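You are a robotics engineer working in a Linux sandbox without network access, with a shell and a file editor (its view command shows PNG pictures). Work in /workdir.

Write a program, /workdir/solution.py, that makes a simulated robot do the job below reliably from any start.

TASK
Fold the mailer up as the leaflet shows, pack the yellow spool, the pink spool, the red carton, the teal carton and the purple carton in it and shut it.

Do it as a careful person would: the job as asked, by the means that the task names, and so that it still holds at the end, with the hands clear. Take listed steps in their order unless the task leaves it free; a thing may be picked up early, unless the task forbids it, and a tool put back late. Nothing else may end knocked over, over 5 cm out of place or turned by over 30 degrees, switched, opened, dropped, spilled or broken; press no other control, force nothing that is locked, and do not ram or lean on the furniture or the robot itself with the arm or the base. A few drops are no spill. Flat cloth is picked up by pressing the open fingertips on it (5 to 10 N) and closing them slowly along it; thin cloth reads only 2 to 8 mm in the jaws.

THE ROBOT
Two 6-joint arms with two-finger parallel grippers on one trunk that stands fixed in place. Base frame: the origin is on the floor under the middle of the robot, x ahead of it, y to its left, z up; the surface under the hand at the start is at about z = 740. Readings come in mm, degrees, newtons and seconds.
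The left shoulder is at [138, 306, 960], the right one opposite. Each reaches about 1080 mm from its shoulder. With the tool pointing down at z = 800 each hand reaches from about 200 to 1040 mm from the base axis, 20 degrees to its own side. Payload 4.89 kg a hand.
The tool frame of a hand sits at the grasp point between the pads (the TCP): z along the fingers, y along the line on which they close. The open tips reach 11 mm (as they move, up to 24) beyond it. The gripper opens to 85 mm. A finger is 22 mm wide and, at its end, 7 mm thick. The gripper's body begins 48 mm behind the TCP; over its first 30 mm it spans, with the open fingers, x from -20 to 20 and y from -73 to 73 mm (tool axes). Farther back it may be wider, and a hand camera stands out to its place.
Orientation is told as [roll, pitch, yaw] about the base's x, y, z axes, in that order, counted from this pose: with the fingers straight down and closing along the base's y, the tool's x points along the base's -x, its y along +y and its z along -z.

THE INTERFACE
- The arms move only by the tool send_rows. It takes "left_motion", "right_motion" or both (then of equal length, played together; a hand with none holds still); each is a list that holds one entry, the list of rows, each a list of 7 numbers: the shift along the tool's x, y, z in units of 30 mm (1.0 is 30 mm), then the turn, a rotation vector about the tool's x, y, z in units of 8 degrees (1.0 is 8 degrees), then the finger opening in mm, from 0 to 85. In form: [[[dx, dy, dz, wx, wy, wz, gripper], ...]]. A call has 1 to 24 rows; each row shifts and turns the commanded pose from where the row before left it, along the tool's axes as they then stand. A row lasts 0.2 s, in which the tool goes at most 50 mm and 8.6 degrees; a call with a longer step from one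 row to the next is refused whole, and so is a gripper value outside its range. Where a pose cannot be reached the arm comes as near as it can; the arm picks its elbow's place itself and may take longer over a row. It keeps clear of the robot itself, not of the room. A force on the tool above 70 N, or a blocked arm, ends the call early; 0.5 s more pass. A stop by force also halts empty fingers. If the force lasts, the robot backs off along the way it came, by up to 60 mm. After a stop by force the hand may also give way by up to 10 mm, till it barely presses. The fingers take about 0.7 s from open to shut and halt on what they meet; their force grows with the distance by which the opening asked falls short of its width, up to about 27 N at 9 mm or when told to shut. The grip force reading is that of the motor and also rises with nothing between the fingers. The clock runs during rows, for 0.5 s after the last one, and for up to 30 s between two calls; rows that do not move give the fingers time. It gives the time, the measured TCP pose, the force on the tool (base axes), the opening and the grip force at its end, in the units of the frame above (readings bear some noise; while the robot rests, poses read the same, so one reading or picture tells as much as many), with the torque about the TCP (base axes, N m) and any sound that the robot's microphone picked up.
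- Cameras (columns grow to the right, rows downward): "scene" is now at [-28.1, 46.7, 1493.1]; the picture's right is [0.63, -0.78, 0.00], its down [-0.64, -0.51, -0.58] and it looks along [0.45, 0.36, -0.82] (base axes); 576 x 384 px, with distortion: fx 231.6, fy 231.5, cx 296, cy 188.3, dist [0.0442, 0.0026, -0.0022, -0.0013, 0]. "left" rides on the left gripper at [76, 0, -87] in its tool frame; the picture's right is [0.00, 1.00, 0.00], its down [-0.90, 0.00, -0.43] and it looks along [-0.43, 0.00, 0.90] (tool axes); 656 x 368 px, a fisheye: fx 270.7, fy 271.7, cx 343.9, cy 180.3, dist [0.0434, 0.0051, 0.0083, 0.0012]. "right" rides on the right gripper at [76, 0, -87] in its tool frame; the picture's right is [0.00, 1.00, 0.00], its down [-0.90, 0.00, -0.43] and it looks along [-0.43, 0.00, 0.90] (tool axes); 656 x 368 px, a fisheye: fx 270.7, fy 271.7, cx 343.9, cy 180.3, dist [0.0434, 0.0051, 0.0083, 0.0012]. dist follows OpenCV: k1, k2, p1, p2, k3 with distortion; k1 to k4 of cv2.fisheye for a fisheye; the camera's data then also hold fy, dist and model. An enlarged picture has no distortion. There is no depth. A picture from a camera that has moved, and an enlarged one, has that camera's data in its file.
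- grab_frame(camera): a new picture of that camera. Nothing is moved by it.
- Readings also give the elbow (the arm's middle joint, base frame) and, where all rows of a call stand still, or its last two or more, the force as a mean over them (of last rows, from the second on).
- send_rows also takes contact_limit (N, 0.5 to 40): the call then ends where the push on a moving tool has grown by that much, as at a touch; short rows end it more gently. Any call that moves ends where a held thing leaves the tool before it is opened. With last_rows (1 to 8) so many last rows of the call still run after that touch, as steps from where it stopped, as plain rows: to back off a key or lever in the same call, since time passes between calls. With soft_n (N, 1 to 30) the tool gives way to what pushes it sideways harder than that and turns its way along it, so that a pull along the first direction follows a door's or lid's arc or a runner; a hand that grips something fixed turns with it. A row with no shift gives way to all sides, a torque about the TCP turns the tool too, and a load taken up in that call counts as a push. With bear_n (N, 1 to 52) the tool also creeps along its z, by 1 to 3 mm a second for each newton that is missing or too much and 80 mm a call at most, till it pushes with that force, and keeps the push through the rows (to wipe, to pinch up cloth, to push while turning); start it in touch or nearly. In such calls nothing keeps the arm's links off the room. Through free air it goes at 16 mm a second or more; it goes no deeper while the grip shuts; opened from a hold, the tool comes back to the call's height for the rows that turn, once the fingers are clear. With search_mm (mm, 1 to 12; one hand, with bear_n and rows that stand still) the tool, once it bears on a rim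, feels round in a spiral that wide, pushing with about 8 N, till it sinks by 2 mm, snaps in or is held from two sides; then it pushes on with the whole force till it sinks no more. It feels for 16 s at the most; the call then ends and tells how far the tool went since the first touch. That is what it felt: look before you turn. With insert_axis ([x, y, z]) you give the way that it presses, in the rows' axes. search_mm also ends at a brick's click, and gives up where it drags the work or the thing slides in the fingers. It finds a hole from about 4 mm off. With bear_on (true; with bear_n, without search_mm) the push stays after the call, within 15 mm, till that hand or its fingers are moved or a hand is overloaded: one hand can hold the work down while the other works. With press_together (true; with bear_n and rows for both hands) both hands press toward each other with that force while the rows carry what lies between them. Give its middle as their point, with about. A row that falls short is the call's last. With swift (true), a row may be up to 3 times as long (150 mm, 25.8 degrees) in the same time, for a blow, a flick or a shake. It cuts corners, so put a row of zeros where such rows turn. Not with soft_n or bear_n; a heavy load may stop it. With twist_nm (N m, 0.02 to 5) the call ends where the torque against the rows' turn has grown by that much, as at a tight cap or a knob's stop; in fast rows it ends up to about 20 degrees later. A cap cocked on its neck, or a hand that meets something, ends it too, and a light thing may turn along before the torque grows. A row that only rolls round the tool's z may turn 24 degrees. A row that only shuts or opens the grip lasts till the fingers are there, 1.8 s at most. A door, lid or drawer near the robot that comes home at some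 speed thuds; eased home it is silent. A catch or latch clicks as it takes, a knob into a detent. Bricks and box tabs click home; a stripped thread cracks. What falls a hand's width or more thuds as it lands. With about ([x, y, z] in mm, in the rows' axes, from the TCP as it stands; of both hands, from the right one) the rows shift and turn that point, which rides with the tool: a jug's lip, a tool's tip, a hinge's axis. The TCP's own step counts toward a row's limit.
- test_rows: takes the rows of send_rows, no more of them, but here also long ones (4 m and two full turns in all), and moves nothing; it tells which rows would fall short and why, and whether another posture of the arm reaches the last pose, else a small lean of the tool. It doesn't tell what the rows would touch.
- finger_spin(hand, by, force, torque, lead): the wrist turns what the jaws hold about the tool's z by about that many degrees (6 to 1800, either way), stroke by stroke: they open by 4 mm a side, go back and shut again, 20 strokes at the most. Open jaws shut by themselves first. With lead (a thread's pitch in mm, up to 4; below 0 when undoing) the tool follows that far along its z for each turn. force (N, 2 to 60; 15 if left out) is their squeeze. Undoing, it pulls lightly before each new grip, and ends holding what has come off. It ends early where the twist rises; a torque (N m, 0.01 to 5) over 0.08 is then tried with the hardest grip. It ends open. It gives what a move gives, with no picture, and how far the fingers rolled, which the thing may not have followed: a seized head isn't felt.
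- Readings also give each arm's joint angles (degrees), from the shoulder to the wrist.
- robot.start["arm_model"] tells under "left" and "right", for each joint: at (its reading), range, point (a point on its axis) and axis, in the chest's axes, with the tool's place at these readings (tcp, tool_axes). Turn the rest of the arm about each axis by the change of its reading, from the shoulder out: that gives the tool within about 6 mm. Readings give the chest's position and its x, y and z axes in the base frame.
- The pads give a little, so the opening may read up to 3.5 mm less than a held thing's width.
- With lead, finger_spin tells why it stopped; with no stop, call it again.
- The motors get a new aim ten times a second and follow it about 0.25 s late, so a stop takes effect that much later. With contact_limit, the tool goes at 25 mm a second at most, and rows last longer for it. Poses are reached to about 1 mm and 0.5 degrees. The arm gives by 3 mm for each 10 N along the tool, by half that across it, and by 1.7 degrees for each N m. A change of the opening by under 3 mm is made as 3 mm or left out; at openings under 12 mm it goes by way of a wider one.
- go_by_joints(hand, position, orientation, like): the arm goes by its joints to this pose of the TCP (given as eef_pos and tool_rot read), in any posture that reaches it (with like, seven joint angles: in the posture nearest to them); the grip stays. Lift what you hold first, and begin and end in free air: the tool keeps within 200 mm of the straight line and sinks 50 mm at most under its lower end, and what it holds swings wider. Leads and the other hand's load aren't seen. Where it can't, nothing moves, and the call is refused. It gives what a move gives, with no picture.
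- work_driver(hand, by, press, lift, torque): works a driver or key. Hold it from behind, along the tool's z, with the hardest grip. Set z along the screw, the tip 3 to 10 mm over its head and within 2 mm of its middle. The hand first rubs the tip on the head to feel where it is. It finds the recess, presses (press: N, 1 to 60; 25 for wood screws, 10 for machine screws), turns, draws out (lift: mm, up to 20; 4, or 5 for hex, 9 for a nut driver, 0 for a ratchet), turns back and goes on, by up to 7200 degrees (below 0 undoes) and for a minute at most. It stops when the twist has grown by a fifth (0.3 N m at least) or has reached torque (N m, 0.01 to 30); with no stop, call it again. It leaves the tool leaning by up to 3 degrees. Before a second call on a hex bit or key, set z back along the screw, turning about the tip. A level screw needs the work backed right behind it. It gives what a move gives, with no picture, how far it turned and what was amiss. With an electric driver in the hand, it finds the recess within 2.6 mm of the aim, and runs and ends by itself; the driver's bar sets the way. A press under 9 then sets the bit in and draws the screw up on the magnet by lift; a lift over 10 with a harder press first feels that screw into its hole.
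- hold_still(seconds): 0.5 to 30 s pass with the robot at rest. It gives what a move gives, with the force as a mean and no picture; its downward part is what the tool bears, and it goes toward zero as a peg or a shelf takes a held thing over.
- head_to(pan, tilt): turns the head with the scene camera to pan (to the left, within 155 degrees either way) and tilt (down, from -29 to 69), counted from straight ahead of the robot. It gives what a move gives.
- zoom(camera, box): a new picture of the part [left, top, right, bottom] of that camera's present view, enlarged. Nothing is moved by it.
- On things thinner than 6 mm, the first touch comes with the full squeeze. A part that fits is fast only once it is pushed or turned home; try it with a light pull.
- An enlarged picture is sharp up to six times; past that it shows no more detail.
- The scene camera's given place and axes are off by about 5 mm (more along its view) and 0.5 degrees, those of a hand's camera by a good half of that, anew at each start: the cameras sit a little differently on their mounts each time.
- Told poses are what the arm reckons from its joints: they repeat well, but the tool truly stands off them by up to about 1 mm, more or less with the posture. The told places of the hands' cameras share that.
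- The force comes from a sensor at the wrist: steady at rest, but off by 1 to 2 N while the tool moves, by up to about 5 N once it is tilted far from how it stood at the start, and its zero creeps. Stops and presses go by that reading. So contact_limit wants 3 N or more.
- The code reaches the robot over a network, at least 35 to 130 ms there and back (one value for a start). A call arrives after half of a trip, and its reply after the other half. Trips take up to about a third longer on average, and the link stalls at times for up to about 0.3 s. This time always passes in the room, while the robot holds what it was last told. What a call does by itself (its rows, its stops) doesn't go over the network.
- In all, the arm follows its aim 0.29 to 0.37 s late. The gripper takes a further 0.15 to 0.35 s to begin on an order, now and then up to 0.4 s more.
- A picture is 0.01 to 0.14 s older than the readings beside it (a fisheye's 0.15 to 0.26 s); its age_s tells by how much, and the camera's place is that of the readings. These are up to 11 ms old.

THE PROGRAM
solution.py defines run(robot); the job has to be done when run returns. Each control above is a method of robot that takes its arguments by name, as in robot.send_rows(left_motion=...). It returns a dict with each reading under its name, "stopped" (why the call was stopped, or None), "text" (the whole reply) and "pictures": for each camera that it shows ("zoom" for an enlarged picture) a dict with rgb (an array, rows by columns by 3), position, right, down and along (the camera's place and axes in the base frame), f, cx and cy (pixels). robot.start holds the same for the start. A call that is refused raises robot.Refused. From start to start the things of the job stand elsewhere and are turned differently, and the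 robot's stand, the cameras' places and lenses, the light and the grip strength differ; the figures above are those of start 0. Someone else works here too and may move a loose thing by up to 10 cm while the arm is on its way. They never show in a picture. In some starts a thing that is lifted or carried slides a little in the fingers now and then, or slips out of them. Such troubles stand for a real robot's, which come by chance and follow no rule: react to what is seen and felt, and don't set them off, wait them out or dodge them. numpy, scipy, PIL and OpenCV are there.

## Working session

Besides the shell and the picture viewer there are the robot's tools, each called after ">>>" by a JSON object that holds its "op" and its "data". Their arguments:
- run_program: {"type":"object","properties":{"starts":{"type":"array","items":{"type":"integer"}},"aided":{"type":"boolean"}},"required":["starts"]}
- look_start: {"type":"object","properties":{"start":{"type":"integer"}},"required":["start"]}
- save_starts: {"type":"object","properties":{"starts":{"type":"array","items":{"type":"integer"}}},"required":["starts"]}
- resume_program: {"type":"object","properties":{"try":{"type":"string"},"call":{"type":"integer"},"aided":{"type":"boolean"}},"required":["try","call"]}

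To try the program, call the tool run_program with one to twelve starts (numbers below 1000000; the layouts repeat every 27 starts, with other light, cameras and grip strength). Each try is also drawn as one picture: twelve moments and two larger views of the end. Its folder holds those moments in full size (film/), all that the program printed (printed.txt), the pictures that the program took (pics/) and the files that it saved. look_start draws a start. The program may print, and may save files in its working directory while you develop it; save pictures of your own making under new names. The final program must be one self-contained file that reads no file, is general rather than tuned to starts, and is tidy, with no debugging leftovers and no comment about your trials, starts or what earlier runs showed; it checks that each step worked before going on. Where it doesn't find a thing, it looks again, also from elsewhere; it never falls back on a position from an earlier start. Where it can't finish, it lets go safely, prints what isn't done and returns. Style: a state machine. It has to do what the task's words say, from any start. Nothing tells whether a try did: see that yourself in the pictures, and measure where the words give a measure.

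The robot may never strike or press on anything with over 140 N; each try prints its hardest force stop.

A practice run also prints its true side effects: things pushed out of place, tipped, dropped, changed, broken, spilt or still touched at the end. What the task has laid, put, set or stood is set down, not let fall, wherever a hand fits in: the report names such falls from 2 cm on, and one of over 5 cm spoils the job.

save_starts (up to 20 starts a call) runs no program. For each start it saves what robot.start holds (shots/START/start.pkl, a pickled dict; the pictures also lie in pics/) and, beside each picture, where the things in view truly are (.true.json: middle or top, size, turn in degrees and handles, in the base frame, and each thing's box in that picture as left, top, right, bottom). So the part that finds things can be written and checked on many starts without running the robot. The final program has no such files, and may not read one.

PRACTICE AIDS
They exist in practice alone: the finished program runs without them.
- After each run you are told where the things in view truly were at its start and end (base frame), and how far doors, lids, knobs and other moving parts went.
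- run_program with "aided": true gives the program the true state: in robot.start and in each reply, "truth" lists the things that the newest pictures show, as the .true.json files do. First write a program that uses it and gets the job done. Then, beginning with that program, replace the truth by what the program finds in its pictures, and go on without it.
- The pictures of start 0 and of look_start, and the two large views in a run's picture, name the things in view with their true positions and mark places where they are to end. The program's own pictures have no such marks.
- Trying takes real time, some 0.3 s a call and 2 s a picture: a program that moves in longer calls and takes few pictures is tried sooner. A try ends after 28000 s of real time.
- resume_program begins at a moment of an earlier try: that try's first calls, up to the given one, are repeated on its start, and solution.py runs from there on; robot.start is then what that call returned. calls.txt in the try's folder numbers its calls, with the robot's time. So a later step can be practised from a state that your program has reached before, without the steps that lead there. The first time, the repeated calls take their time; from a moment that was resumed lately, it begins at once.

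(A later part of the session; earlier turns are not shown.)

View /workdir/runs/061_start237/film.png

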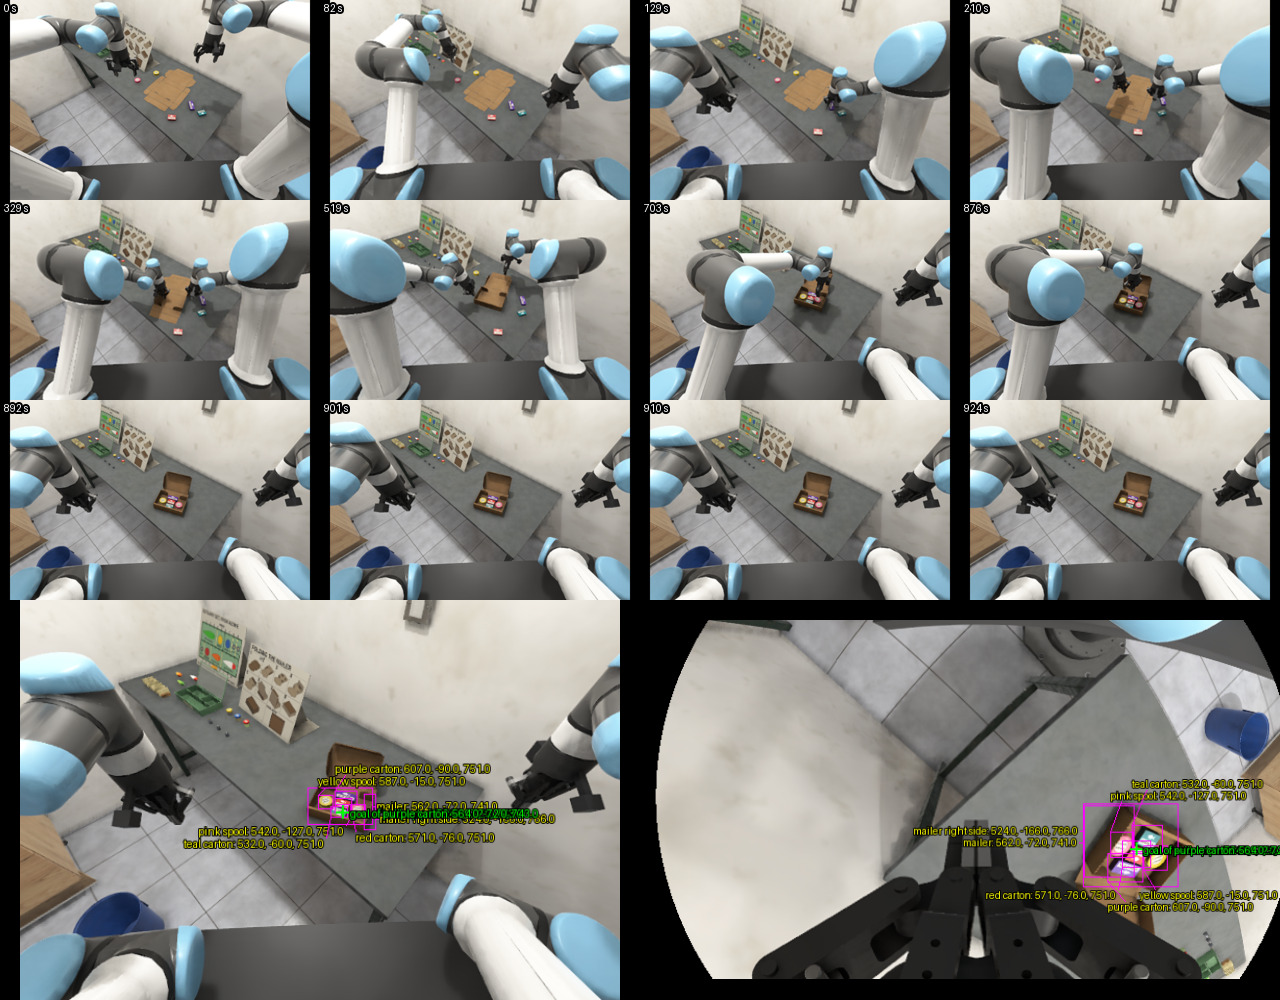

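```bash
cd /workdir && cat src/h_fold.py; grep -n "@ locate" runs/061_start237/log.txt | tail -12 | cut -c1-330; ls runs/061_start237/film | tail -5; ls runs/061_start237/pics | tail -60 | tr '\n' ' '
```

```text
# ---------------------------------------------------------------- working the card with the fingers

PAD = 6.5
BACK_PROFILE = [0, 7, 10, 38, 45, 90], [PAD, PAD, 12, 12, 30, 60]  # the shut fingers' half width over their tip
EDGE_PROFILE = [0, 38, 42, 62, 66, 104, 108], [11, 11, 13, 13, 20, 20, 54]


def outer_face(*panels):
    """The outer face of panels (length, crease angle) in a row, as (out, up) from the first crease, 1 mm apart."""
    start, angle, points = vec(0, THICK / 2), 0, []
    for length, crease in panels:
        angle += crease
        along = heading(angle)[:2]
        points.append(start + heading(angle - 90)[:2] * THICK / 2
                      + np.linspace(0, length, int(length) + 1)[:, None] * along)
        start = start + length * along
    return np.concatenate(points)


def beside(face, height, profile=BACK_PROFILE):
    """How far out upright fingers with their tip at a height stand when they touch a face."""
    face = face[face[:, 1] >= min(height, face[:, 1].max()) - 0.5]
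    return (face[:, 0] + np.interp(face[:, 1] - height, *profile)).max()


def hold(hand, point, axes, force, against=0):
    """Presses the shut fingers on the flat card, with a force that leans a little against the work."""
    touch = vec(*point, THICK - min(axes[2] @ (x, y, 0) for x in (-9, 9) for y in (-6, 6)))
    push = (against * 0.15 - Z) * force
    hand.go((touch + Z * 5, axes))
    hand.go(touch, touch + 0.17 * push + 0.15 * axes[:, 2] * (axes[:, 2] @ push), step=2, pause=1, insist=1)
    if hand.force()[2] < 0.25 * force:
        raise Failed("the hand does not bear on the card")


def hold_corner(hand):
    """Presses on the top of the front wall, at its left end."""
    hand.go((vec(-93.5, -69, 62), HOLD_CORNER))
    hand.go(vec(-93, -68.5, 48.5), step=5, pause=2)
    if hand.force()[2] < 3:
        raise Failed("the hand does not bear on the front wall")


def lift_edge(hand, crease, out, length, axes, force, top):
    """Catches a flat panel's edge with the fingertip and lifts it along its arc."""
    def at(radius, angle=0):
        return crease + out * (PAD + radius * cos(angle)) + Z * (radius * sin(angle) - 2)

    for _ in range(3):
        hand.go((at(length + 8) + Z * 40, axes), at(length + 5) + Z * 12,
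                *(at(length + 4) + Z * rise for rise in (6, 4, 3, 2, 1, 0)), step=30, pause=1, insist=1)
        radius = length - force / 3.5
        while radius > length - 12:
            hand.go(at(radius), step=2, pause=1, insist=3)
            push = hand.force() @ out
            if push > 0.85 * force:
                break
            radius -= np.clip((force - push) / 2.7, 0.8, 2.5)
        if radius > length - 12:
            hand.go(*(at(radius, angle) for angle in np.linspace(0, top, 9)[1:]), pause=3, insist=1)
            if np.linalg.norm(hand.force()) > 0.4 * force:
                hand.go(at(radius, top + 4), at(radius, top + 8), pause=2, insist=1)
                hand.go(hand.aim() + out * 12)
                return
        hand.go(hand.tip() + Z * 25)
        force += 1.5


def fold_panel(hand, crease, out, length, axes, top, seconds):
    """Gets the fingers behind a raised panel and folds it over to an angle for a while."""
    def at(angle):
        height = max(1, length * sin(angle) - 16) if angle < 90 else max(6, (length - 13) * sin(angle) + 1.5 - 1.5 * cos(angle))
        return crease + out * (beside(outer_face((length, angle)), height) - 0.7) + Z * height

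    behind = crease + out * (length + 15)
    hand.go((behind + Z * min(hand.aim()[2], 30), axes), behind + Z * 12, step=25)
    hand.go(behind + Z, *(at(angle) for angle in np.linspace(14, top, (top - 14) // 8)), step=12, pause=1, insist=1)
    hand.rig.wait(seconds)
    hand.go(*(at(top - back) + Z * 8 for back in (20, 40, 60)), step=15)
    hand.rise(HOVER)


def fold_ear(hand, end, start, top):
    """Sweeps the ear at one end (-1 front, 1 back) of the standing right side inward."""
    def at(angle):
        along, normal = vec(-sin(angle), end * cos(angle), 0), vec(cos(angle), end * sin(angle), 0)
        return vec(SIDE_X, end * EAR_Y, 13) + along * 40 + normal * (1.5 + 11 * abs(normal[1]) + 12 * abs(normal[0]))

    hand.go((at(start) + Z * 55, UPRIGHT), at(start))
    hand.go(*(at(angle) for angle in np.linspace(start + 15, top, 13)), step=25, pause=1)
    hand.rig.wait(3)
    hand.go(*(at(top - back) for back in (20, 40, 60, 78)), at(top - 78) + Z * 52, at(top - 78) + (50, 0, 60), step=22)


def stand_side(hand):
    """Pushes the right side upright again after its ears have been folded."""
    def at(angle):
        return vec(SIDE_X + beside(outer_face((SIDE_LEN, angle)), 32), 0, 32)

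    hand.go((at(60) + Z * 35, UPRIGHT), at(60), at(76))
    hand.go(at(97), step=4, pause=2, contact_limit=5)
    hand.go(at(70), at(70) + Z * 50)


def roll_front(hand):
    """Gets under the curled inner wall, stands the front wall up and rolls it over. The hand stays on the roll."""
    crease, out = vec(25, -WALL_Y, 0), -Y

    def behind(wall, curl):
        face = outer_face((WALL_LEN, wall), (TOP_LEN, curl * 0.4), (INNER_LEN, curl * 0.6))
        height = max(0.5, face[-17, 1] if wall + curl > 90 else face[-1, 1] - 18)
        return crease + out * beside(face, height) + Z * height

    def over(curl):
        reach, height = outer_face((WALL_LEN, 88), (TOP_LEN, curl * 0.5), (INNER_LEN, curl * 0.5))[-18]
        return crease + out * reach + Z * (height + PAD * abs(sin(88 + curl) / cos(88 + curl)) + 1.5)

    start = crease + out * (WALL_LEN + TOP_LEN + INNER_LEN + 13)
    hand.go(start + Z * 25, start + Z * 4, start + Z * 0.5, step=15, pause=1, insist=1)
    hand.go(*(behind(*angles) for angles in ((0, 20), (0, 35), (0, 48), (10, 52), (20, 52), (30, 50))),
            *((behind(wall, 48), tool(0, (wall - 30) / 4, 0)) for wall in (40, 50, 60, 70, 80, 88)),
            step=15, pause=1, insist=2)
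    hand.go(*(over(curl) for curl in (60, 75, 90, 100, 110)), step=8, pause=1)
    if hand.force()[2] < 3:
        raise Failed("the inner wall is not under the finger")


def stand_front(hand):
    """Pushes a front wall that is already rolled upright again. The hand stays on its top."""
    def behind(wall, height):
        face = outer_face((WALL_LEN, wall), (TOP_LEN, 30))
        return vec(25, -WALL_Y - beside(face, height), height)

    hand.go((vec(25, -140, 18), SIDEWAYS))
    hand.go(*(behind(wall, 0.45 * wall) for wall in range(40, 91, 10)), (vec(25, -78, 44), tool(0, 14, 0)),
            step=10, pause=1)
    hand.go(vec(25, -77, 51), vec(25, -73, 53), vec(25, -69, 52), step=3, pause=1, insist=1)
    if np.linalg.norm(hand.force()) < 2:
        raise Failed("the front wall is not under the finger")


def pinch_front(hand, other):
    """Straddles the rolled front wall and squeezes the inner wall against the ears. The hand keeps its grip."""
    def closed():
        for _ in range(2):
            if hand.rig.width(hand.name) > 11:
                hand.rig.wait(1.5)
        return hand.rig.width(hand.name) <= 11

    hand.go(vec(5, 25, 30), (vec(-50, 30, 100), tool(150, 25, 140)), (vec(-65, -30, 100), STRADDLE, 40),
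            vec(-60, -61, 75), pause=2)
    hand.go(vec(-60, -61, 42), step=6, pause=1, insist=2)
    hand.go((vec(-60, -59, 28), None, 32), (vec(-60, -61, 18), None, 26), step=4, pause=1, insist=2)
    other.go(other.aim() + Z * 25, vec(25, -66, 70), insist=2)
    hand.go(vec(-60, -62, 11), (vec(-60, -67, 11), None, 14), step=5, pause=2, insist=2)
    hand.go((vec(-60, -68, 11), None, 3), pause=4, insist=2)
    if not closed():
        other.go((vec(25, -64, 70), None, 36), pause=2, insist=2)
        other.go(vec(25, -64, 11), (vec(25, -67, 11), None, 20), step=12, pause=1, insist=2)
        other.go((vec(25, -68, 11), None, 3), pause=5, insist=2)
        closed()
        other.grip(36)
        other.go(vec(25, -66, 70), (None, None, 0), pause=4, insist=2)


def press_tabs(hand, pincher):
    """Presses on the wall's top, beside the pinching hand, till the tabs click into their slots."""
    rig, pinch = hand.rig, pincher.tip()
    ridge = vec(25, pinch[1] + 0.5, 0)
    hand.go(ridge + Z * 59)
    for height in range(51, 32, -3):
        rig.play({**hand.way(ridge + Z * height), **pincher.way(pinch - Z * 3)}, step=2, pause=2, insist=2)
        if hand.force()[2] > (22 if "click" in rig.heard else 45):
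            break
    pincher.grip(13)
    if "click" not in rig.heard:
        hand.go(hand.tip() - Z * 3, step=4, insist=2)
        pincher.grip(3, pause=8)
        hand.go(hand.tip() - Z * 10, step=3, pause=3, insist=2)
    pincher.grip(40)
    pincher.rise(HOVER + 10)
    hand.rise(HOVER)
    if "click" not in rig.heard:
        raise Failed("the tabs do not click home")


def swing_back_wall(hand):
    """Takes the lid by its flap and swings it up, under a light pull, so that the back wall's crease gives."""
    def at(angle):
        lean = 0.45 * angle
        return (vec(40, WALL_Y, 1.5) + vec(0, cos(angle), sin(angle)) * 182 + vec(0, -sin(lean), cos(lean)) * 8.5,
                tool(0, lean, -90))

    hand.go((vec(40, FLAP_Y, 10), SIDEWAYS), pause=1)
    hand.grip(0, pause=4)
    hand.go(*(at(angle) for angle in (5, 10, 15, 20, 30, 40, 50, 60, 70, 80, 88, 94)), step=25, pause=1)
    hand.rig.wait(3)
    hand.go(*(at(angle) for angle in (80, 70, 60, 50, 45)), step=25)
    hand.grip(50)
    tip, axes = at(45)
    hand.go(tip - axes[:, 2] * 50)


def swing_lid(holder, pusher):
    """One hand holds the box while the other pushes the lid over from behind and lets it stand ajar."""
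    def on_lid(wall, lid, along=55):
        face = outer_face((WALL_LEN, wall), (134, lid))[49:]
        height = face[along, 1] if wall + lid > 90 else face[-1, 1] - (134 - along)
        reach = beside(face[along:] if wall + lid > 90 else face, height, EDGE_PROFILE)
        return vec(-20, WALL_Y + reach, height)

    hold_corner(holder)
    pusher.go((vec(-20, 260, 55), BACKWARD))
    pusher.go(*(on_lid(*place) for place in (
        (28, 0, 98), (35, 0, 98), (45, 0, 96), (55, 0, 93), (65, 3, 88), (75, 6, 82), (83, 8, 76), (90, 8, 70),
        (90, 18, 65), (90, 28, 62), (90, 36, 58), (90, 43), (90, 50), (90, 57), (90, 64))), step=15, pause=1)
    pusher.go(vec(-20, 60, 100), vec(-20, 110, 115), step=20)


def tuck_flap(tucker, pusher, deeper):
    """One hand sits astride the lid's crease and lowers the lid; the other tucks the flap in behind the front wall."""
    def astride(lid, off=0):
        axes, opening = tool(0, 100.5 - lid, 90), 62
        back_fingertip = vec(-20, WALL_Y + 2, 39)
        middle = back_fingertip - axes[:, 1] * np.sign(axes[1, 1]) * opening / 2
        return middle + axes[:, 2] * (TIP[2] - tip_depth(opening) - off), axes, opening

    def on_flap(lid, slope, down):
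        return (vec(-20, WALL_Y - LID_LEN * sin(lid), 49.5 + LID_LEN * cos(lid)) - vec(0, cos(slope), sin(slope)) * down
                + vec(0, -sin(slope), cos(slope)) * 1.5 - TUCK[:, 1] * np.sign(TUCK[1, 1]) * PAD)

    pusher.go(astride(58, 75), astride(58, 30), pause=1)
    pusher.go(astride(58), astride(62), step=8, pause=1, insist=2)
    tip = tucker.tip()
    tucker.go(tip + (-1, 0, 3), tip + (-10, -5, 8), step=8)
    tucker.go(vec(-110, -125, 80), step=20)
    pusher.go(astride(67), insist=1)
    tucker.go((vec(-60, -120, 98), TUCK), vec(-20, -106, 97), on_flap(68, 15, 35), step=25)
    tucker.go(*(on_flap(68, *place) for place in ((30, 34), (45, 32), (60, 30), (72, 28.5), (85, 27))), step=6, pause=1)
    for way, lid in ((on_flap(72, 88, 27), 73), (on_flap(75, 90, 25), 77), (on_flap(75, 90, 25) - Y * 12, 82)):
        tucker.rig.play({**tucker.way(way + Y * deeper), **pusher.way(astride(lid))}, step=4, pause=2, insist=1)
    tucker.go(vec(-30, -130, 90))
    if pusher.force()[2] < 14:
        pusher.go(astride(86), astride(89.5), step=4, pause=2, insist=1)
    caught = pusher.force()[2] > 14
    pusher.go(astride(80, 20), astride(70, 75), insist=1)
    if caught:
        raise Failed("the flap or a wing catches on a wall")
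282:  @ locate [ 599.1  -74.1 -113.3] err [-0.9  0.9  0.7] tilt 0 share 0.73 | bw=40 fw=89 iw=87 lbe=94 lfe=90 llw=91 ls=90 lf=50 rbe=94 rfe=90 rlw=92 rs=90 wt=92
301:  @ locate [ 599.   -74.2 -113.3] err [-1.   0.8  0.7] tilt 0 share 0.75 | bw=40 fw=89 iw=87 lbe=94 lfe=90 llw=91 ls=90 lf=50 rbe=94 rfe=90 rlw=92 rs=90 wt=92
320:  @ locate [ 599.1  -73.9 -113.3] err [-0.9  1.1  0.7] tilt 0 share 0.73 | bw=40 fw=89 iw=87 lbe=94 lfe=90 llw=91 ls=90 lf=50 rbe=94 rfe=90 rlw=92 rs=90 wt=92
357:  @ locate [ 599.1  -74.2 -113.4] err [-0.9  0.8  0.6] tilt 0 share 0.83 | bw=40 fw=89 iw=87 lbe=94 lfe=90 llw=91 ls=90 lf=50 rbe=94 rfe=90 rlw=92 rs=90 wt=92
382:  @ locate [ 599.3  -74.2 -113.2] err [-0.7  0.8  0.8] tilt 0 share 0.8 | bw=40 fw=89 iw=87 lbe=94 lfe=90 llw=91 ls=90 lf=50 rbe=94 rfe=90 rlw=92 rs=90 wt=92
404:  @ locate [ 597.6  -73.6 -113.5] err [-1.4  0.4  0.5] tilt 0 share 0.76 | bw=39 fw=89 iw=87 lbe=94 lfe=90 llw=91 ls=90 lf=50 rbe=94 rfe=90 rlw=92 rs=90 wt=92
425:  @ locate [ 597.7  -73.9 -113.4] err [-1.3  0.1  0.6] tilt 0 share 0.77 | bw=39 fw=89 iw=87 lbe=94 lfe=90 llw=91 ls=90 lf=50 rbe=94 rfe=90 rlw=92 rs=90 wt=92
432:  @ locate [ 597.8  -73.8 -113.4] err [-1.2  0.2  0.6] tilt 0 share 0.83 | bw=39 fw=89 iw=87 lbe=94 lfe=90 llw=91 ls=90 lf=50 rbe=94 rfe=90 rlw=92 rs=90 wt=92
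451:  @ locate [ 598.3  -73.9 -113.5] err [-0.7  0.1  0.5] tilt 0 share 0.8 | bw=39 fw=89 iw=87 lbe=94 lfe=90 llw=91 ls=90 lf=50 rbe=94 rfe=90 rlw=92 rs=90 wt=92
473:  @ locate [ 550.2  -55.  -111.8] err [-0.8  1.   0.2] tilt 0 share 0.7 | bw=67 fw=89 iw=87 lbe=90 lfe=90 llw=90 ls=90 lid=48 lf=50 rbe=90 rfe=90 rlw=91 rs=90 wt=92
477:  @ locate [ 549.2  -56.2 -112.2] err [-1.8 -0.2 -0.2] tilt 0 share 0.57 | bw=42 fw=89 iw=87 lbe=90 lfe=90 llw=90 ls=90 lid=44 lf=63 rbe=90 rfe=90 rlw=91 rs=90 wt=92
479:  @ locate [ 549.3  -56.6 -112.2] err [-1.7  0.4 -0.2] tilt 0 share 0.6 | fw=89 iw=87 lbe=90 lfe=90 llw=90 ls=90 lid=89 lf=63 rbe=90 rfe=90 rlw=91 rs=90 wt=92
07_876s.png
08_892s.png
09_901s.png
10_910s.png
11_924s.png
568_scene.json 568_scene.png 569_zoom.json 569_zoom.png 570_left.json 570_left.png 573_scene.json 573_scene.png 574_zoom.json 574_zoom.png 575_scene.json 575_scene.png 578_zoom.json 578_zoom.png 579_scene.json 579_scene.png 580_zoom.json 580_zoom.png 582_scene.json 582_scene.png 583_zoom.json 583_zoom.png 584_scene.json 584_scene.png 587_zoom.json 587_zoom.png 588_scene.json 588_scene.png 589_zoom.json 589_zoom.png 591_scene.json 591_scene.png 592_zoom.json 592_zoom.png 593_scene.json 593_scene.png 596_zoom.json 596_zoom.png 597_scene.json 597_scene.png 598_zoom.json 598_zoom.png 600_scene.json 600_scene.png 601_zoom.json 601_zoom.png 602_scene.json 602_scene.png 605_zoom.json 605_zoom.png 606_scene.json 606_scene.png 607_zoom.json 607_zoom.png 609_scene.json 609_scene.png 610_zoom.json 610_zoom.png 611_scene.json 611_scene.png 
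```

```bash
cd /workdir && dev/lg 061 236 | grep -A40 "## shut_lid" | cut -c1-200; cat dev/log.py; cat dev/mont.py; ls runs/061_start237/pics/*.png | wc -l; sed -n 495,506p runs/061_start237/calls.txt | cut -c1-200
```

```text
## shut_lid call 449 t 748.5 cpu 106
 450 757.9 approach:1572 l[19.8 265.5 169.5] F[0.6 1.9 1.4] w0.0 r[93.9 -70.7 89.4] F[-0.2 0.7 -0.1] w0.0 | fw=89 iw=91 llw=92 lf=48 rbe=94 rlw=92 rs=90 wt=88 
 454 760.0 hold_corner:1223 r[93.3 -69. 61.5] F[0.2 0.2 -0.1] w0.0 | fw=89 iw=91 lf=48 rbe=94 rfe=90 rlw=92 rs=90 wt=88 
 455 761.6 hold_corner:1224 r[93. -68. 53.6] F[1.9 -2.2 12.8] w0.0 | fw=90 iw=91 lf=48 rbe=94 rfe=90 rlw=92 rs=90 wt=88 
 456 762.9 swing_lid:1398 l[19.4 260.9 55.5] F[0.1 -0.3 0.7] w0.0 | fw=90 iw=91 lf=48 rbe=94 rfe=90 rlw=92 rs=90 wt=88 
 457 768.3 swing_lid:1399 l[20.5 41.8 87.7] F[-0.2 0.7 3.2] w0.0 | bw=91 fw=90 lid=47 lf=48 rbe=94 rfe=90 rlw=92 rs=90 wt=88 
 458 769.6 swing_lid:1399 l[20.3 34.5 76.] F[0.6 0.3 2.6] w0.0 | bw=91 fw=90 lid=62 lf=48 rbe=94 rfe=90 rlw=92 rs=90 wt=88 
 459 771.2 swing_lid:1402 l[19.8 111.3 115.3] F[-0.5 -0.4 -0.7] w0.0 | bw=58 fw=90 iw=91 lid=33 lf=48 rfe=90 rlw=92 rs=90 wt=88 
 460 775.1 tuck_flap:1417 l[19.8 68. 78.6] F[-2.5 -1.5 -0.3] w62.6 | bw=80 fw=90 iw=91 lid=42 rbe=94 rfe=90 rlw=92 rs=90 wt=88 
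 461 777.0 tuck_flap:1418 l[20.1 46.9 55.8] F[-1.4 -1.2 0.8] w62.6 | bw=91 lbe=95 lid=57 lf=48 rbe=94 rfe=90 rlw=92 rs=90 wt=88 
 462 778.4 tuck_flap:1420 r[102.3 -73.7 61.1] F[0. 0.1 -0.5] w0.0 | bw=91 lbe=95 lid=57 lf=48 rbe=94 rfe=90 rlw=92 rs=90 wt=88 
 463 779.8 tuck_flap:1421 r[110. -125.6 79.6] F[-0. 0.2 -0.5] w0.0 | bw=91 lbe=95 llw=92 lid=57 lf=48 rbe=94 rfe=90 rlw=92 rs=90 
 464 780.6 tuck_flap:1422 l[19.6 46. 52.4] F[-0.8 -0.8 0.8] w63.3 | bw=91 lbe=95 llw=92 lid=62 lf=48 rbe=94 rfe=90 rlw=92 rs=90 
 465 782.7 tuck_flap:1423 r[19.6 -92.6 88.] F[-0.6 -3.2 0.] w0.0 | bw=91 fw=89 iw=91 lid=61 lf=49 rbe=94 rfe=90 rlw=92 wt=88 
 466 785.5 tuck_flap:1424 r[20.1 -63.2 67.7] F[0.1 -5.1 -1.6] w0.0 | bw=88 fw=89 iw=91 lid=62 lf=103 rbe=94 rfe=90 rlw=92 wt=88 
 467 787.2 tuck_flap:1426 l[20.1 45.1 51.3] F[-0.6 0.8 5.5] w64.0 r[19.5 -61.5 59.2] F[-0.6 -4.3 -1.7] w0.0 | bw=88 fw=89 iw=91 lid=69 lf=109 rbe=94 rfe=90 rlw=92 wt=88 
 468 788.6 tuck_flap:1426 l[20. 44. 49.7] F[-0.5 0. 4.8] w64.4 r[19.4 -61.8 54.1] F[-1.3 -4.4 -1.4] w0.0 | bw=85 fw=89 iw=91 lid=76 lf=106 rbe=90 rfe=90 rlw=92 wt=88 
 469 790.5 tuck_flap:1426 l[19.9 43. 45.2] F[-0.5 0.1 3.3] w64.0 r[20.2 -73. 55.2] F[-0.7 -1.1 -0.2] w0.0 | bw=86 fw=89 iw=91 lid=82 lf=92 rbe=89 rfe=90 rlw=92 wt=88 
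 470 791.6 tuck_flap:1427 r[29.3 -130.4 89.5] F[-0.4 -1. -0.4] w0.0 | bw=86 fw=89 lbe=89 lid=82 lf=92 rbe=89 rlw=92 rs=90 wt=88 
 471 793.0 tuck_flap:1429 l[19.8 43.3 40.9] F[-0.8 0.4 1.] w62.6 | bw=88 fw=89 lbe=89 lid=90 lf=89 rbe=89 rlw=92 rs=90 wt=88 
 472 794.5 tuck_flap:1431 l[20.6 82.5 115.2] F[-1.1 -1.7 -1.2] w62.6 | bw=87 fw=89 iw=91 lbe=89 lid=90 lf=89 rbe=89 rfe=90 wt=88 
 477 805.0 park:1545 l[-417.9 -171.4 292.2] F[-0.3 -0.3 -0.7] w0.0 r[272.4 -370.9 289.7] F[0.1 -0.4 0.5] w0.0 | 


# ---- dev logging
import time as _time
np.set_printoptions(suppress=True,precision=1,linewidth=220)
_T={}; _F=open('log.txt','w'); _J=[None]; _N=[0]
def _log(*a): print(*a,file=_F,flush=True)
def _ab(n): return ''.join(w[0] for w in n.split()[1:]) if n!='mailer lid' else 'lid'
def _truth(L):
    fresh=[t for t in L.get('truth',[])]
    for t in fresh: _T[t['name']]=t
    return ' '.join(f"{_ab(t['name'])}={t['now']:.0f}" for t in sorted(fresh,key=lambda t:t['name']) if 'now' in t and t['name'].startswith('mailer') and abs(t['now'])>1.5)
_call=Rig.call
def _c(self,control,**a):
    L=_call(self,control,**a); _N[0]+=1; s=_truth(L); J=_J[0]
    if control=='send_rows' and J.pose is not None:
        f=Frame(J.pose); o=[]
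        for h in HANDS:
            if h+'_motion' in a:
                ax=from_rpy(L[h+'_tool_rot']); o.append(f"{h[0]}{f.local(L[h+'_eef_pos']+ax@TIP)} F{(L[h+'_ft_force']-self.unloaded[h])@f.axes} w{L[h+'_gripper_width']}")
        ex=[l[:70]+l[70:][-70:]*('reach' in l) for l in L['text'].split('\n') if not l.startswith(('time_s','left_','right_','chest','head pan','left joints','right joints','stops so far'))]
        import sys; fr=sys._getframe(1); names=[]
        while fr: 
            if fr.f_code.co_name not in('play','_pl','go','_w','run','<module>','travel','grip') and fr.f_globals is globals(): names.append(f'{fr.f_code.co_name}:{fr.f_lineno}')
            fr=fr.f_back
        _log(' ',_N[0],L['time_s'],names[0] if names else '',*o,'|',s,*ex,L.get('heard') or '')
    return L
Rig.call=_c
def _wrap(name):
    f=getattr(Job,name)
    def _w(self,*a,**k):
        _J[0]=self
        if name not in('locate','travel'): _log('##',name,*[x for x in a if isinstance(x,str)],'call',_N[0],'t',self.rig.readings['time_s'],'cpu',round(_time.process_time()))
        try: r=f(self,*a,**k)
        except Failed as e: _log('!! FAILED',name,e); raise
        m=_T.get('mailer')
        if name in('locate','calibrate'):
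            _log('  @',name,self.pose,'err',m and np.array([*(self.pose[:2]-m['centre'][:2]),wrap(self.pose[2]-m['yaw'])]),'tilt',m and m['tilt'],'share',_S[0],'|',' '.join(f"{_ab(n)}={t['now']:.0f}" for n,t in sorted(_T.items()) if 'now' in t and n.startswith('mailer') and abs(t['now'])>1.5))
        if name=='calibrate': _log('   errors',*self.rig.errors.values())
        if name in('survey','pick','put_aside','pack_item'):
            _log('   items',*[f"{n.split()[0]}{p}"+(f"e{p[:2]-_T[n]['centre'][:2]}" if n in _T else '') for n,p in self.items.items() if name=='survey' or any(n is x or (isinstance(x,str) and n==x) for x in a) or (name=='pack_item' and n in self.packed)])
        if name=='survey':
            import pickle; pickle.dump((self.rig.room.__dict__|{'bench':self.rig.room.bench.__dict__},self.pose,self.items),open('room.pkl','wb'))
        return r
    setattr(Job,name,_w)
for _n in('survey','arrange','fold_side','fold_ears','fold_front','crease_wing','crease_flap','fold_back','pack_item','shut_lid','locate','calibrate','pick','put_aside','slide','search_item','lay_flat'): _wrap(_n)
_fi=fit_item
def fit_item(view,name,near,floor=0.0):
    r=_fi(view,name,near,floor); import sys
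    if sys._getframe(1).f_code.co_name!='find_item': _log('   fit',name,view.camera,r[0],round(r[1],2),r[0][:2]-_T[name]['centre'][:2] if name in _T else '')
    return r
_ff=fit_fallen
def fit_fallen(views,name,*a):
    r=_ff(views,name,*a); _log('   fallen',name,r[0],round(azimuth(r[1][:,0])),round(math.degrees(math.acos(min(1,abs(r[1][2,2]))))),'truth',_T.get(name)); return r
_S=[0]; _fit=fit_mailer
def fit_mailer(*a,**k):
    r=_fit(*a,**k); _S[0]=round(r[2],2); return r
import pickle as _pk
_SN={}
def _snap(J,name):
    r=J.rig
    if r.room is None or J.places is None: return
    d={k:v for k,v in J.__dict__.items() if k not in('rig','handlers','held','steps')}
    _SN[_N[0]]=_pk.dumps((name,d,r.errors,{h:tuple(p) for h,p in r.aim.items()},r.unloaded,{h:tuple(p) for h,p in r.parked.items()},r.room.bench.__dict__,r.room.depth,np.packbits(r.room.bare)))
    _pk.dump(_SN,open('snaps.pkl','wb'))
def _ws(name):
    f=getattr(Job,name)
    def _w(self): _snap(self,name); return f(self)
    _w.__name__=name
    setattr(Job,name,_w)
for _n in('arrange','fold_side','fold_ears','fold_front','crease_wing','crease_flap','fold_back','pack_item','shut_lid'): _ws(_n)
def _restore(robot,blob,call):
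    name,d,err,aim,unl,parked,bench,depth,bare=_pk.loads(blob)
    J=Job(robot); _J[0]=J; _N[0]=call; J.__dict__.update(d); J.tries=collections.Counter(J.tries); J.packed=J.packed if isinstance(J.packed,dict) else {n:np.zeros(2) for n in SLOTS if n in J.packed}; r=J.rig; r.errors.update(err); r.unloaded=unl
    r.aim={h:r.measured(h,p[2]) for h,p in aim.items()}; r.parked={h:Pose(*p) for h,p in parked.items()}
    b=Frame(); b.__dict__.update(bench); r.room=Room(b,depth); r.room.bare=np.unpackbits(bare)[:r.room.bare.size].reshape(r.room.bare.shape)>0; r.room.learn([],[])
    r.look('scene')
    return J,next(s for s,h in J.handlers.items() if h.__name__==name)
import sys,cv2,numpy as np
out,cols,h=sys.argv[1],int(sys.argv[2]),int(sys.argv[3])
ims=[]
for f in sys.argv[4:]:
    im=cv2.imread(f); im=cv2.resize(im,(int(im.shape[1]*h/im.shape[0]),h),interpolation=cv2.INTER_AREA if h<im.shape[0] else cv2.INTER_CUBIC)
    cv2.putText(im,f.split('/')[-1][:-4],(3,14),cv2.FONT_HERSHEY_SIMPLEX,.5,(0,255,255),1); ims.append(im)
w=max(i.shape[1] for i in ims)
ims=[np.pad(i,((0,0),(0,w-i.shape[1]),(0,0))) for i in ims]
while len(ims)%cols: ims.append(np.zeros_like(ims[0]))
cv2.imwrite(out,np.vstack([np.hstack(ims[i:i+cols]) for i in range(0,len(ims),cols)]))
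228
495 833.0 s send_rows
496 833.8 s send_rows
497 835.9 s send_rows
498 838.7 s send_rows
499 840.9 s send_rows
500 842.4 s send_rows
501 844.3 s send_rows
502 845.2 s send_rows
503 847.3 s send_rows
504 850.1 s send_rows
505 850.2 s zoom
506 850.2 s grab_frame
```

```bash
cd /workdir; for d in runs/058_start* runs/061_start*; do echo $d $(grep -A2 "## pack_item" $d/log.txt | grep -o "[lr]lw=[0-9]*" | sort -u | tr '\n' ' ') $(grep "tuck_flap" $d/log.txt | sed -n 7,10p | grep -o "lid=[0-9]*\|lf=[0-9]*" | tr '\n' ' '); done
```

```text
runs/058_start105 llw=90 rlw=92 lid=66 lf=103 lid=72 lf=107 lid=75 lf=108 lid=80 lf=92
runs/058_start110 llw=92 rlw=91 lid=59 lf=105 lid=66 lf=113 lid=74 lf=109 lid=81 lf=93
runs/058_start219 llw=92 rlw=92 lid=64 lf=103 lid=72 lf=106 lid=75 lf=106 lid=82 lf=92
runs/058_start220 llw=93 rlw=90
runs/058_start222 llw=93 rlw=91 lid=63 lf=102 lid=72 lf=106 lid=76 lf=104 lid=83 lf=92
runs/058_start226 llw=94 rlw=92 lid=64 lf=102 lid=73 lf=104 lid=76 lf=103 lid=82 lf=92
runs/058_start227 llw=91 rlw=93 lid=67 lf=99 lid=72 lf=105 lid=75 lf=105 lid=82 lf=92
runs/058_start229 llw=93 rlw=91 lid=68 lf=99 lid=73 lf=105 lid=74 lf=103 lid=77 lf=107
runs/058_start232 llw=92 rlw=91 lid=68 lf=98 lid=73 lf=103 lid=76 lf=104 lid=82 lf=92
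runs/058_start233 llw=92 rlw=91 lid=67 lf=100 lid=73 lf=103 lid=76 lf=104 lid=83 lf=92
runs/058_start234 llw=93 rlw=93 lid=68 lf=98 lid=72 lf=104 lid=76 lf=105 lid=82 lf=92
runs/058_start235 llw=94 lid=68 lf=96 lid=74 lf=101 lid=77 lf=101 lid=83 lf=92
runs/061_start220 llw=94 rlw=92 lid=65 lf=105 lid=73 lf=104 lid=76 lf=103 lid=82 lf=93
runs/061_start236 rlw=92 lid=62 lf=103 lid=69 lf=109 lid=76 lf=106 lid=82 lf=92
runs/061_start237 llw=91 rlw=92 lid=64 lf=79 lid=66 lf=86 lid=67 lf=86 lid=67 lf=71
runs/061_start241 llw=92 lid=60 lf=103 lid=67 lf=111 lid=75 lf=107 lid=81 lf=92
runs/061_start243 llw=92 rlw=92
runs/061_start250 llw=94 rlw=93 lid=66 lf=102 lid=72 lf=106 lid=75 lf=106 lid=82 lf=92
runs/061_start251 llw=94 rlw=92 lid=68 lf=101 lid=73 lf=107 lid=76 lf=107 lid=82 lf=92
runs/061_start257 llw=94 rlw=91 lid=68 lf=101 lid=73 lf=106 lid=77 lf=107 lid=84 lf=92
```

```bash
cd /workdir && sed -n 1,110p src/a_base.py; dev/lg 061 237 | grep -A22 "## crease_wing" | cut -c1-170 | head -50
```

```text
"""Folds a card mailer, packs five things into it and shuts it.

Lengths are in mm, angles in degrees, forces in N. The mailer's own frame has its origin on the bench
under the middle of the base panel, x to the mailer's right and y toward the lid.
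"""
import collections
import contextlib
import enum
import itertools
import math
import operator
import re

import cv2
import numpy as np
from scipy import ndimage, optimize
from scipy.spatial import cKDTree
from scipy.spatial.transform import Rotation

BENCH_Z = 740.0
HANDS = ("left", "right")
OTHER = {"left": "right", "right": "left"}


class Failed(Exception):
    """A step did not work."""


# ---------------------------------------------------------------- geometry

def vec(*values):
    return np.array(values, float)


X, Y, Z = np.eye(3)
first, second = operator.itemgetter(0), operator.itemgetter(1)


def sin(angle):
    return math.sin(math.radians(angle))


def cos(angle):
    return math.cos(math.radians(angle))


def wrap(angle):
    return (angle + 180) % 360 - 180


def heading(angle):
    return vec(cos(angle), sin(angle), 0)


def azimuth(v):
    return math.degrees(math.atan2(v[1], v[0]))


def spin(axis, angle):
    return Rotation.from_rotvec(np.radians(angle) * np.asarray(axis, float)).as_matrix()


def grid(xs, ys, z=0.0):
    gx, gy = np.meshgrid(xs, ys)
    return np.stack([gx, gy, np.full(gx.shape, z)], -1)


def from_rpy(rpy):
    return Rotation.from_euler("xyz", rpy, degrees=True).as_matrix() @ np.diag([-1.0, 1.0, -1.0])


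def tool(camera, lean=0, toward=0):
    """Tool axes, fingers down: the camera's side faces one azimuth and the hand leans toward another."""
    return spin(heading(toward + 90), lean) @ from_rpy([0, 0, camera - 180])


class Frame:
    """Axes standing on the bench. With mirror=-1, x is reversed and the two hands swap their parts."""

    def __init__(self, pose=(0, 0, 0), mirror=1):
        self.origin = vec(pose[0], pose[1], BENCH_Z)
        self.axes = spin(Z, pose[2]) * vec(mirror, 1, 1)
        self.mirror = mirror
        self.left, self.right = HANDS[::mirror]

    def point(self, p):
        return self.origin + np.asarray(p, float) @ self.axes.T

    def local(self, p):
        return (np.asarray(p, float) - self.origin) @ self.axes

    def tool(self, axes):
        return self.axes @ axes * vec(1, self.mirror, 1)

    def local_tool(self, axes):
        return self.axes.T @ axes * vec(1, self.mirror, 1)


# ---------------------------------------------------------------- the mailer

THICK = 3.0
SIDE_X, SIDE_LEN = 101.5, 48.2
EAR_Y = 68.2
WALL_Y, WALL_LEN, TOP_LEN, INNER_LEN = 71.5, 48.0, 7.0, 45.5
LID_LEN, FLAP_LEN = 133.1, 40.4
WING_X, WING_LEN = 96.8, 41.2
FLAP_Y = WALL_Y + WALL_LEN + LID_LEN
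SIGN = {"left": -1, "right": 1}


## crease_wing call 239 t 406.9 cpu 74
 240 413.0 approach:1572 l[-40.7 200. 79.8] F[-1. 0.5 -0.1] w0.0 r[153.5 199.5 79.7] F[-0.3 -0.5 0.1] w0.0 | lbe=94 ls=90 rbe=94 rs=90 
 244 414.8 hold:1215 l[-40.5 199.9 8.9] F[-0.5 0.2 0.] w0.0 | lbe=94 ls=90 rbe=94 rs=90 
 245 417.4 hold:1216 l[-39.7 201.4 3.] F[-4.9 -5. 17.6] w0.0 | lbe=94 ls=90 rbe=94 rs=90 
 249 420.7 lift_edge:1235 r[148.6 200. -0.5] F[-0.1 1.4 3.] w0.0 | lbe=94 ls=90 rbe=94 rs=90 
 250 422.4 lift_edge:1239 r[143.3 199.5 -0.3] F[5.1 -0.5 3.9] w0.0 | lbe=94 ls=90 rbe=94 rs=90 
 251 423.4 lift_edge:1239 r[143.1 199.5 -0.3] F[6.7 -0.3 3.9] w0.0 | lbe=94 ls=90 rbe=94 rs=90 
 252 424.5 lift_edge:1239 r[142.8 199.5 -0.6] F[10.4 -1.5 4.7] w0.0 | lbe=94 ls=90 rbe=94 rs=90 
 253 427.3 lift_edge:1245 r[134.4 200.5 22.8] F[10.8 0.4 1.8] w0.0 | lbe=94 ls=90 rbe=94 rlw=36 rs=90 
 254 429.0 lift_edge:1247 r[130.6 200.1 27.2] F[11. 1.2 4.] w0.0 | lbe=94 ls=90 rbe=94 rlw=44 rs=90 
 255 429.9 lift_edge:1248 r[138.5 199.3 25.4] F[0.1 0.4 -0.2] w0.0 | lbe=94 ls=90 rbe=94 rlw=18 rs=90 
 256 431.0 fold_panel:1261 r[153.4 199.7 11.7] F[0.2 0.5 0.3] w0.0 | lbe=94 ls=90 rbe=94 rlw=18 rs=90 
 257 435.6 fold_panel:1262 r[77. 199.9 11.9] F[0.3 -0.1 4.5] w0.0 | lbe=94 ls=90 rbe=94 rlw=158 rs=90 
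 259 441.6 fold_panel:1264 r[99.6 199.6 37.3] F[-0.1 -0. -0.6] w0.0 | lbe=94 ls=90 rbe=94 rlw=98 rs=90 
 260 442.7 rise:1183 r[99.7 199.3 79.9] F[0.4 0.4 -0.4] w0.0 | lbe=94 ls=90 rbe=94 rlw=92 rs=90 
 261 444.1 rise:1183 l[-41. 201.7 98.7] F[-0.3 0.4 -0.4] w0.0 | lbe=94 ls=90 rbe=94 rlw=92 rs=90 
## crease_wing call 264 t 444.1 cpu 76
 265 447.3 approach:1572 l[-153.1 200.2 79.8] F[0.6 0.4 -0.4] w0.0 r[40.5 200.3 79.7] F[0.9 -0.1 0.6] w0.0 | lbe=94 ls=90 rbe=94 rlw=92 rs=90 
 269 449.1 hold:1215 r[40.3 199.9 8.6] F[-0.6 0.2 1.] w0.0 | lbe=94 ls=90 rbe=94 rlw=92 rs=90 
 270 451.8 hold:1216 r[39. 201. 2.3] F[4.9 -3.8 19.2] w0.0 | lbe=94 ls=90 rbe=94 rlw=92 rs=90 
 274 455.2 lift_edge:1235 l[-148.4 200.4 0.1] F[-0.6 -0.1 4.6] w0.0 | lbe=94 ls=90 rbe=94 rlw=92 rs=90 
 275 456.9 lift_edge:1239 l[-143.2 200.3 0.1] F[-3.5 0.1 5.1] w0.0 | lbe=94 ls=90 rbe=94 rlw=92 rs=90 
 276 458.3 lift_edge:1239 l[-142.4 200.1 -0.1] F[-6.4 -0.5 5.1] w0.0 | lbe=94 ls=90 rbe=94 rlw=92 rs=90 
 277 459.3 lift_edge:1239 l[-142.1 200. -0.1] F[-8.4 -2. 5.4] w0.0 | lbe=94 ls=90 rbe=94 rlw=92 rs=90 
 278 460.4 lift_edge:1239 l[-142.1 200. -0.1] F[-8.5 -2. 5.6] w0.0 | lbe=94 ls=90 rbe=94 rlw=92 rs=90 
 279 463.2 lift_edge:1245 l[-134.6 200.4 21.4] F[-11.9 1.8 1.9] w0.0 | lbe=94 llw=33 ls=90 rbe=94 rlw=92 rs=90 
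 280 464.7 lift_edge:1247 l[-131. 200.4 25.7] F[-12.8 -0.5 4.3] w0.0 | lbe=94 llw=41 ls=90 rbe=94 rlw=92 rs=90 
 281 465.5 lift_edge:1248 l[-137.1 199.5 24.4] F[-0.3 0.1 -0.3] w0.0 | lbe=94 llw=16 ls=90 rbe=94 rlw=92 rs=90 
 282 466.5 fold_panel:1261 l[-153.5 199.5 12.3] F[-0.7 0. 0.5] w0.0 | lbe=94 llw=16 ls=90 rbe=94 rlw=92 rs=90 
 283 471.3 fold_panel:1262 l[-77.7 200. 12.4] F[-1.9 -2.1 4.] w0.0 | lbe=94 llw=157 ls=90 rbe=94 rlw=92 rs=90 
 285 477.2 fold_panel:1264 l[-99.5 199.8 37.7] F[0.1 0.5 0.1] w0.0 | lbe=94 llw=97 ls=90 rbe=94 rlw=92 rs=90 
 286 479.1 rise:1183 l[-99.6 200. 79.1] F[-0.4 0. 0.3] w0.0 | lbe=94 llw=91 ls=90 rbe=94 rlw=92 rs=90 
 287 480.6 rise:1183 r[40.4 200.7 99.1] F[-0.1 0.3 0.3] w0.0 | lbe=94 llw=91 ls=90 rbe=94 rlw=92 rs=90 
## crease_flap call 290 t 480.6 cpu 78
 291 486.7 approach:1572 l[0.2 160.8 79.9] F[-1.4 0.4 0.] w0.0 r[-0.4 308.2 79.5] F[-0.7 0.4 -0.3] w0.0 | lbe=94 llw=91 ls=90 rbe=94 rlw=92 rs=90 
 295 488.6 hold:1215 l[-0.3 161. 11.] F[0.2 -0.5 0.9] w0.0 | lbe=94 llw=91 ls=90 rbe=94 rlw=92 rs=90 
 296 491.4 hold:1216 l[0.5 162.8 7.1] F[-1.7 -8.1 20.4] w0.0 | lbe=94 llw=91 ls=90 rbe=94 rlw=92 rs=90 
 300 494.9 lift_edge:1235 r[0.3 303.7 -0.6] F[0.3 1.2 2.2] w0.0 | lbe=94 llw=91 ls=90 rbe=94 rlw=92 rs=90 
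 301 496.5 lift_edge:1239 r[0.3 298.2 -0.6] F[-0.8 7.3 2.1] w0.0 | lbe=94 llw=91 ls=90 rbe=94 rlw=92 rs=90 
```

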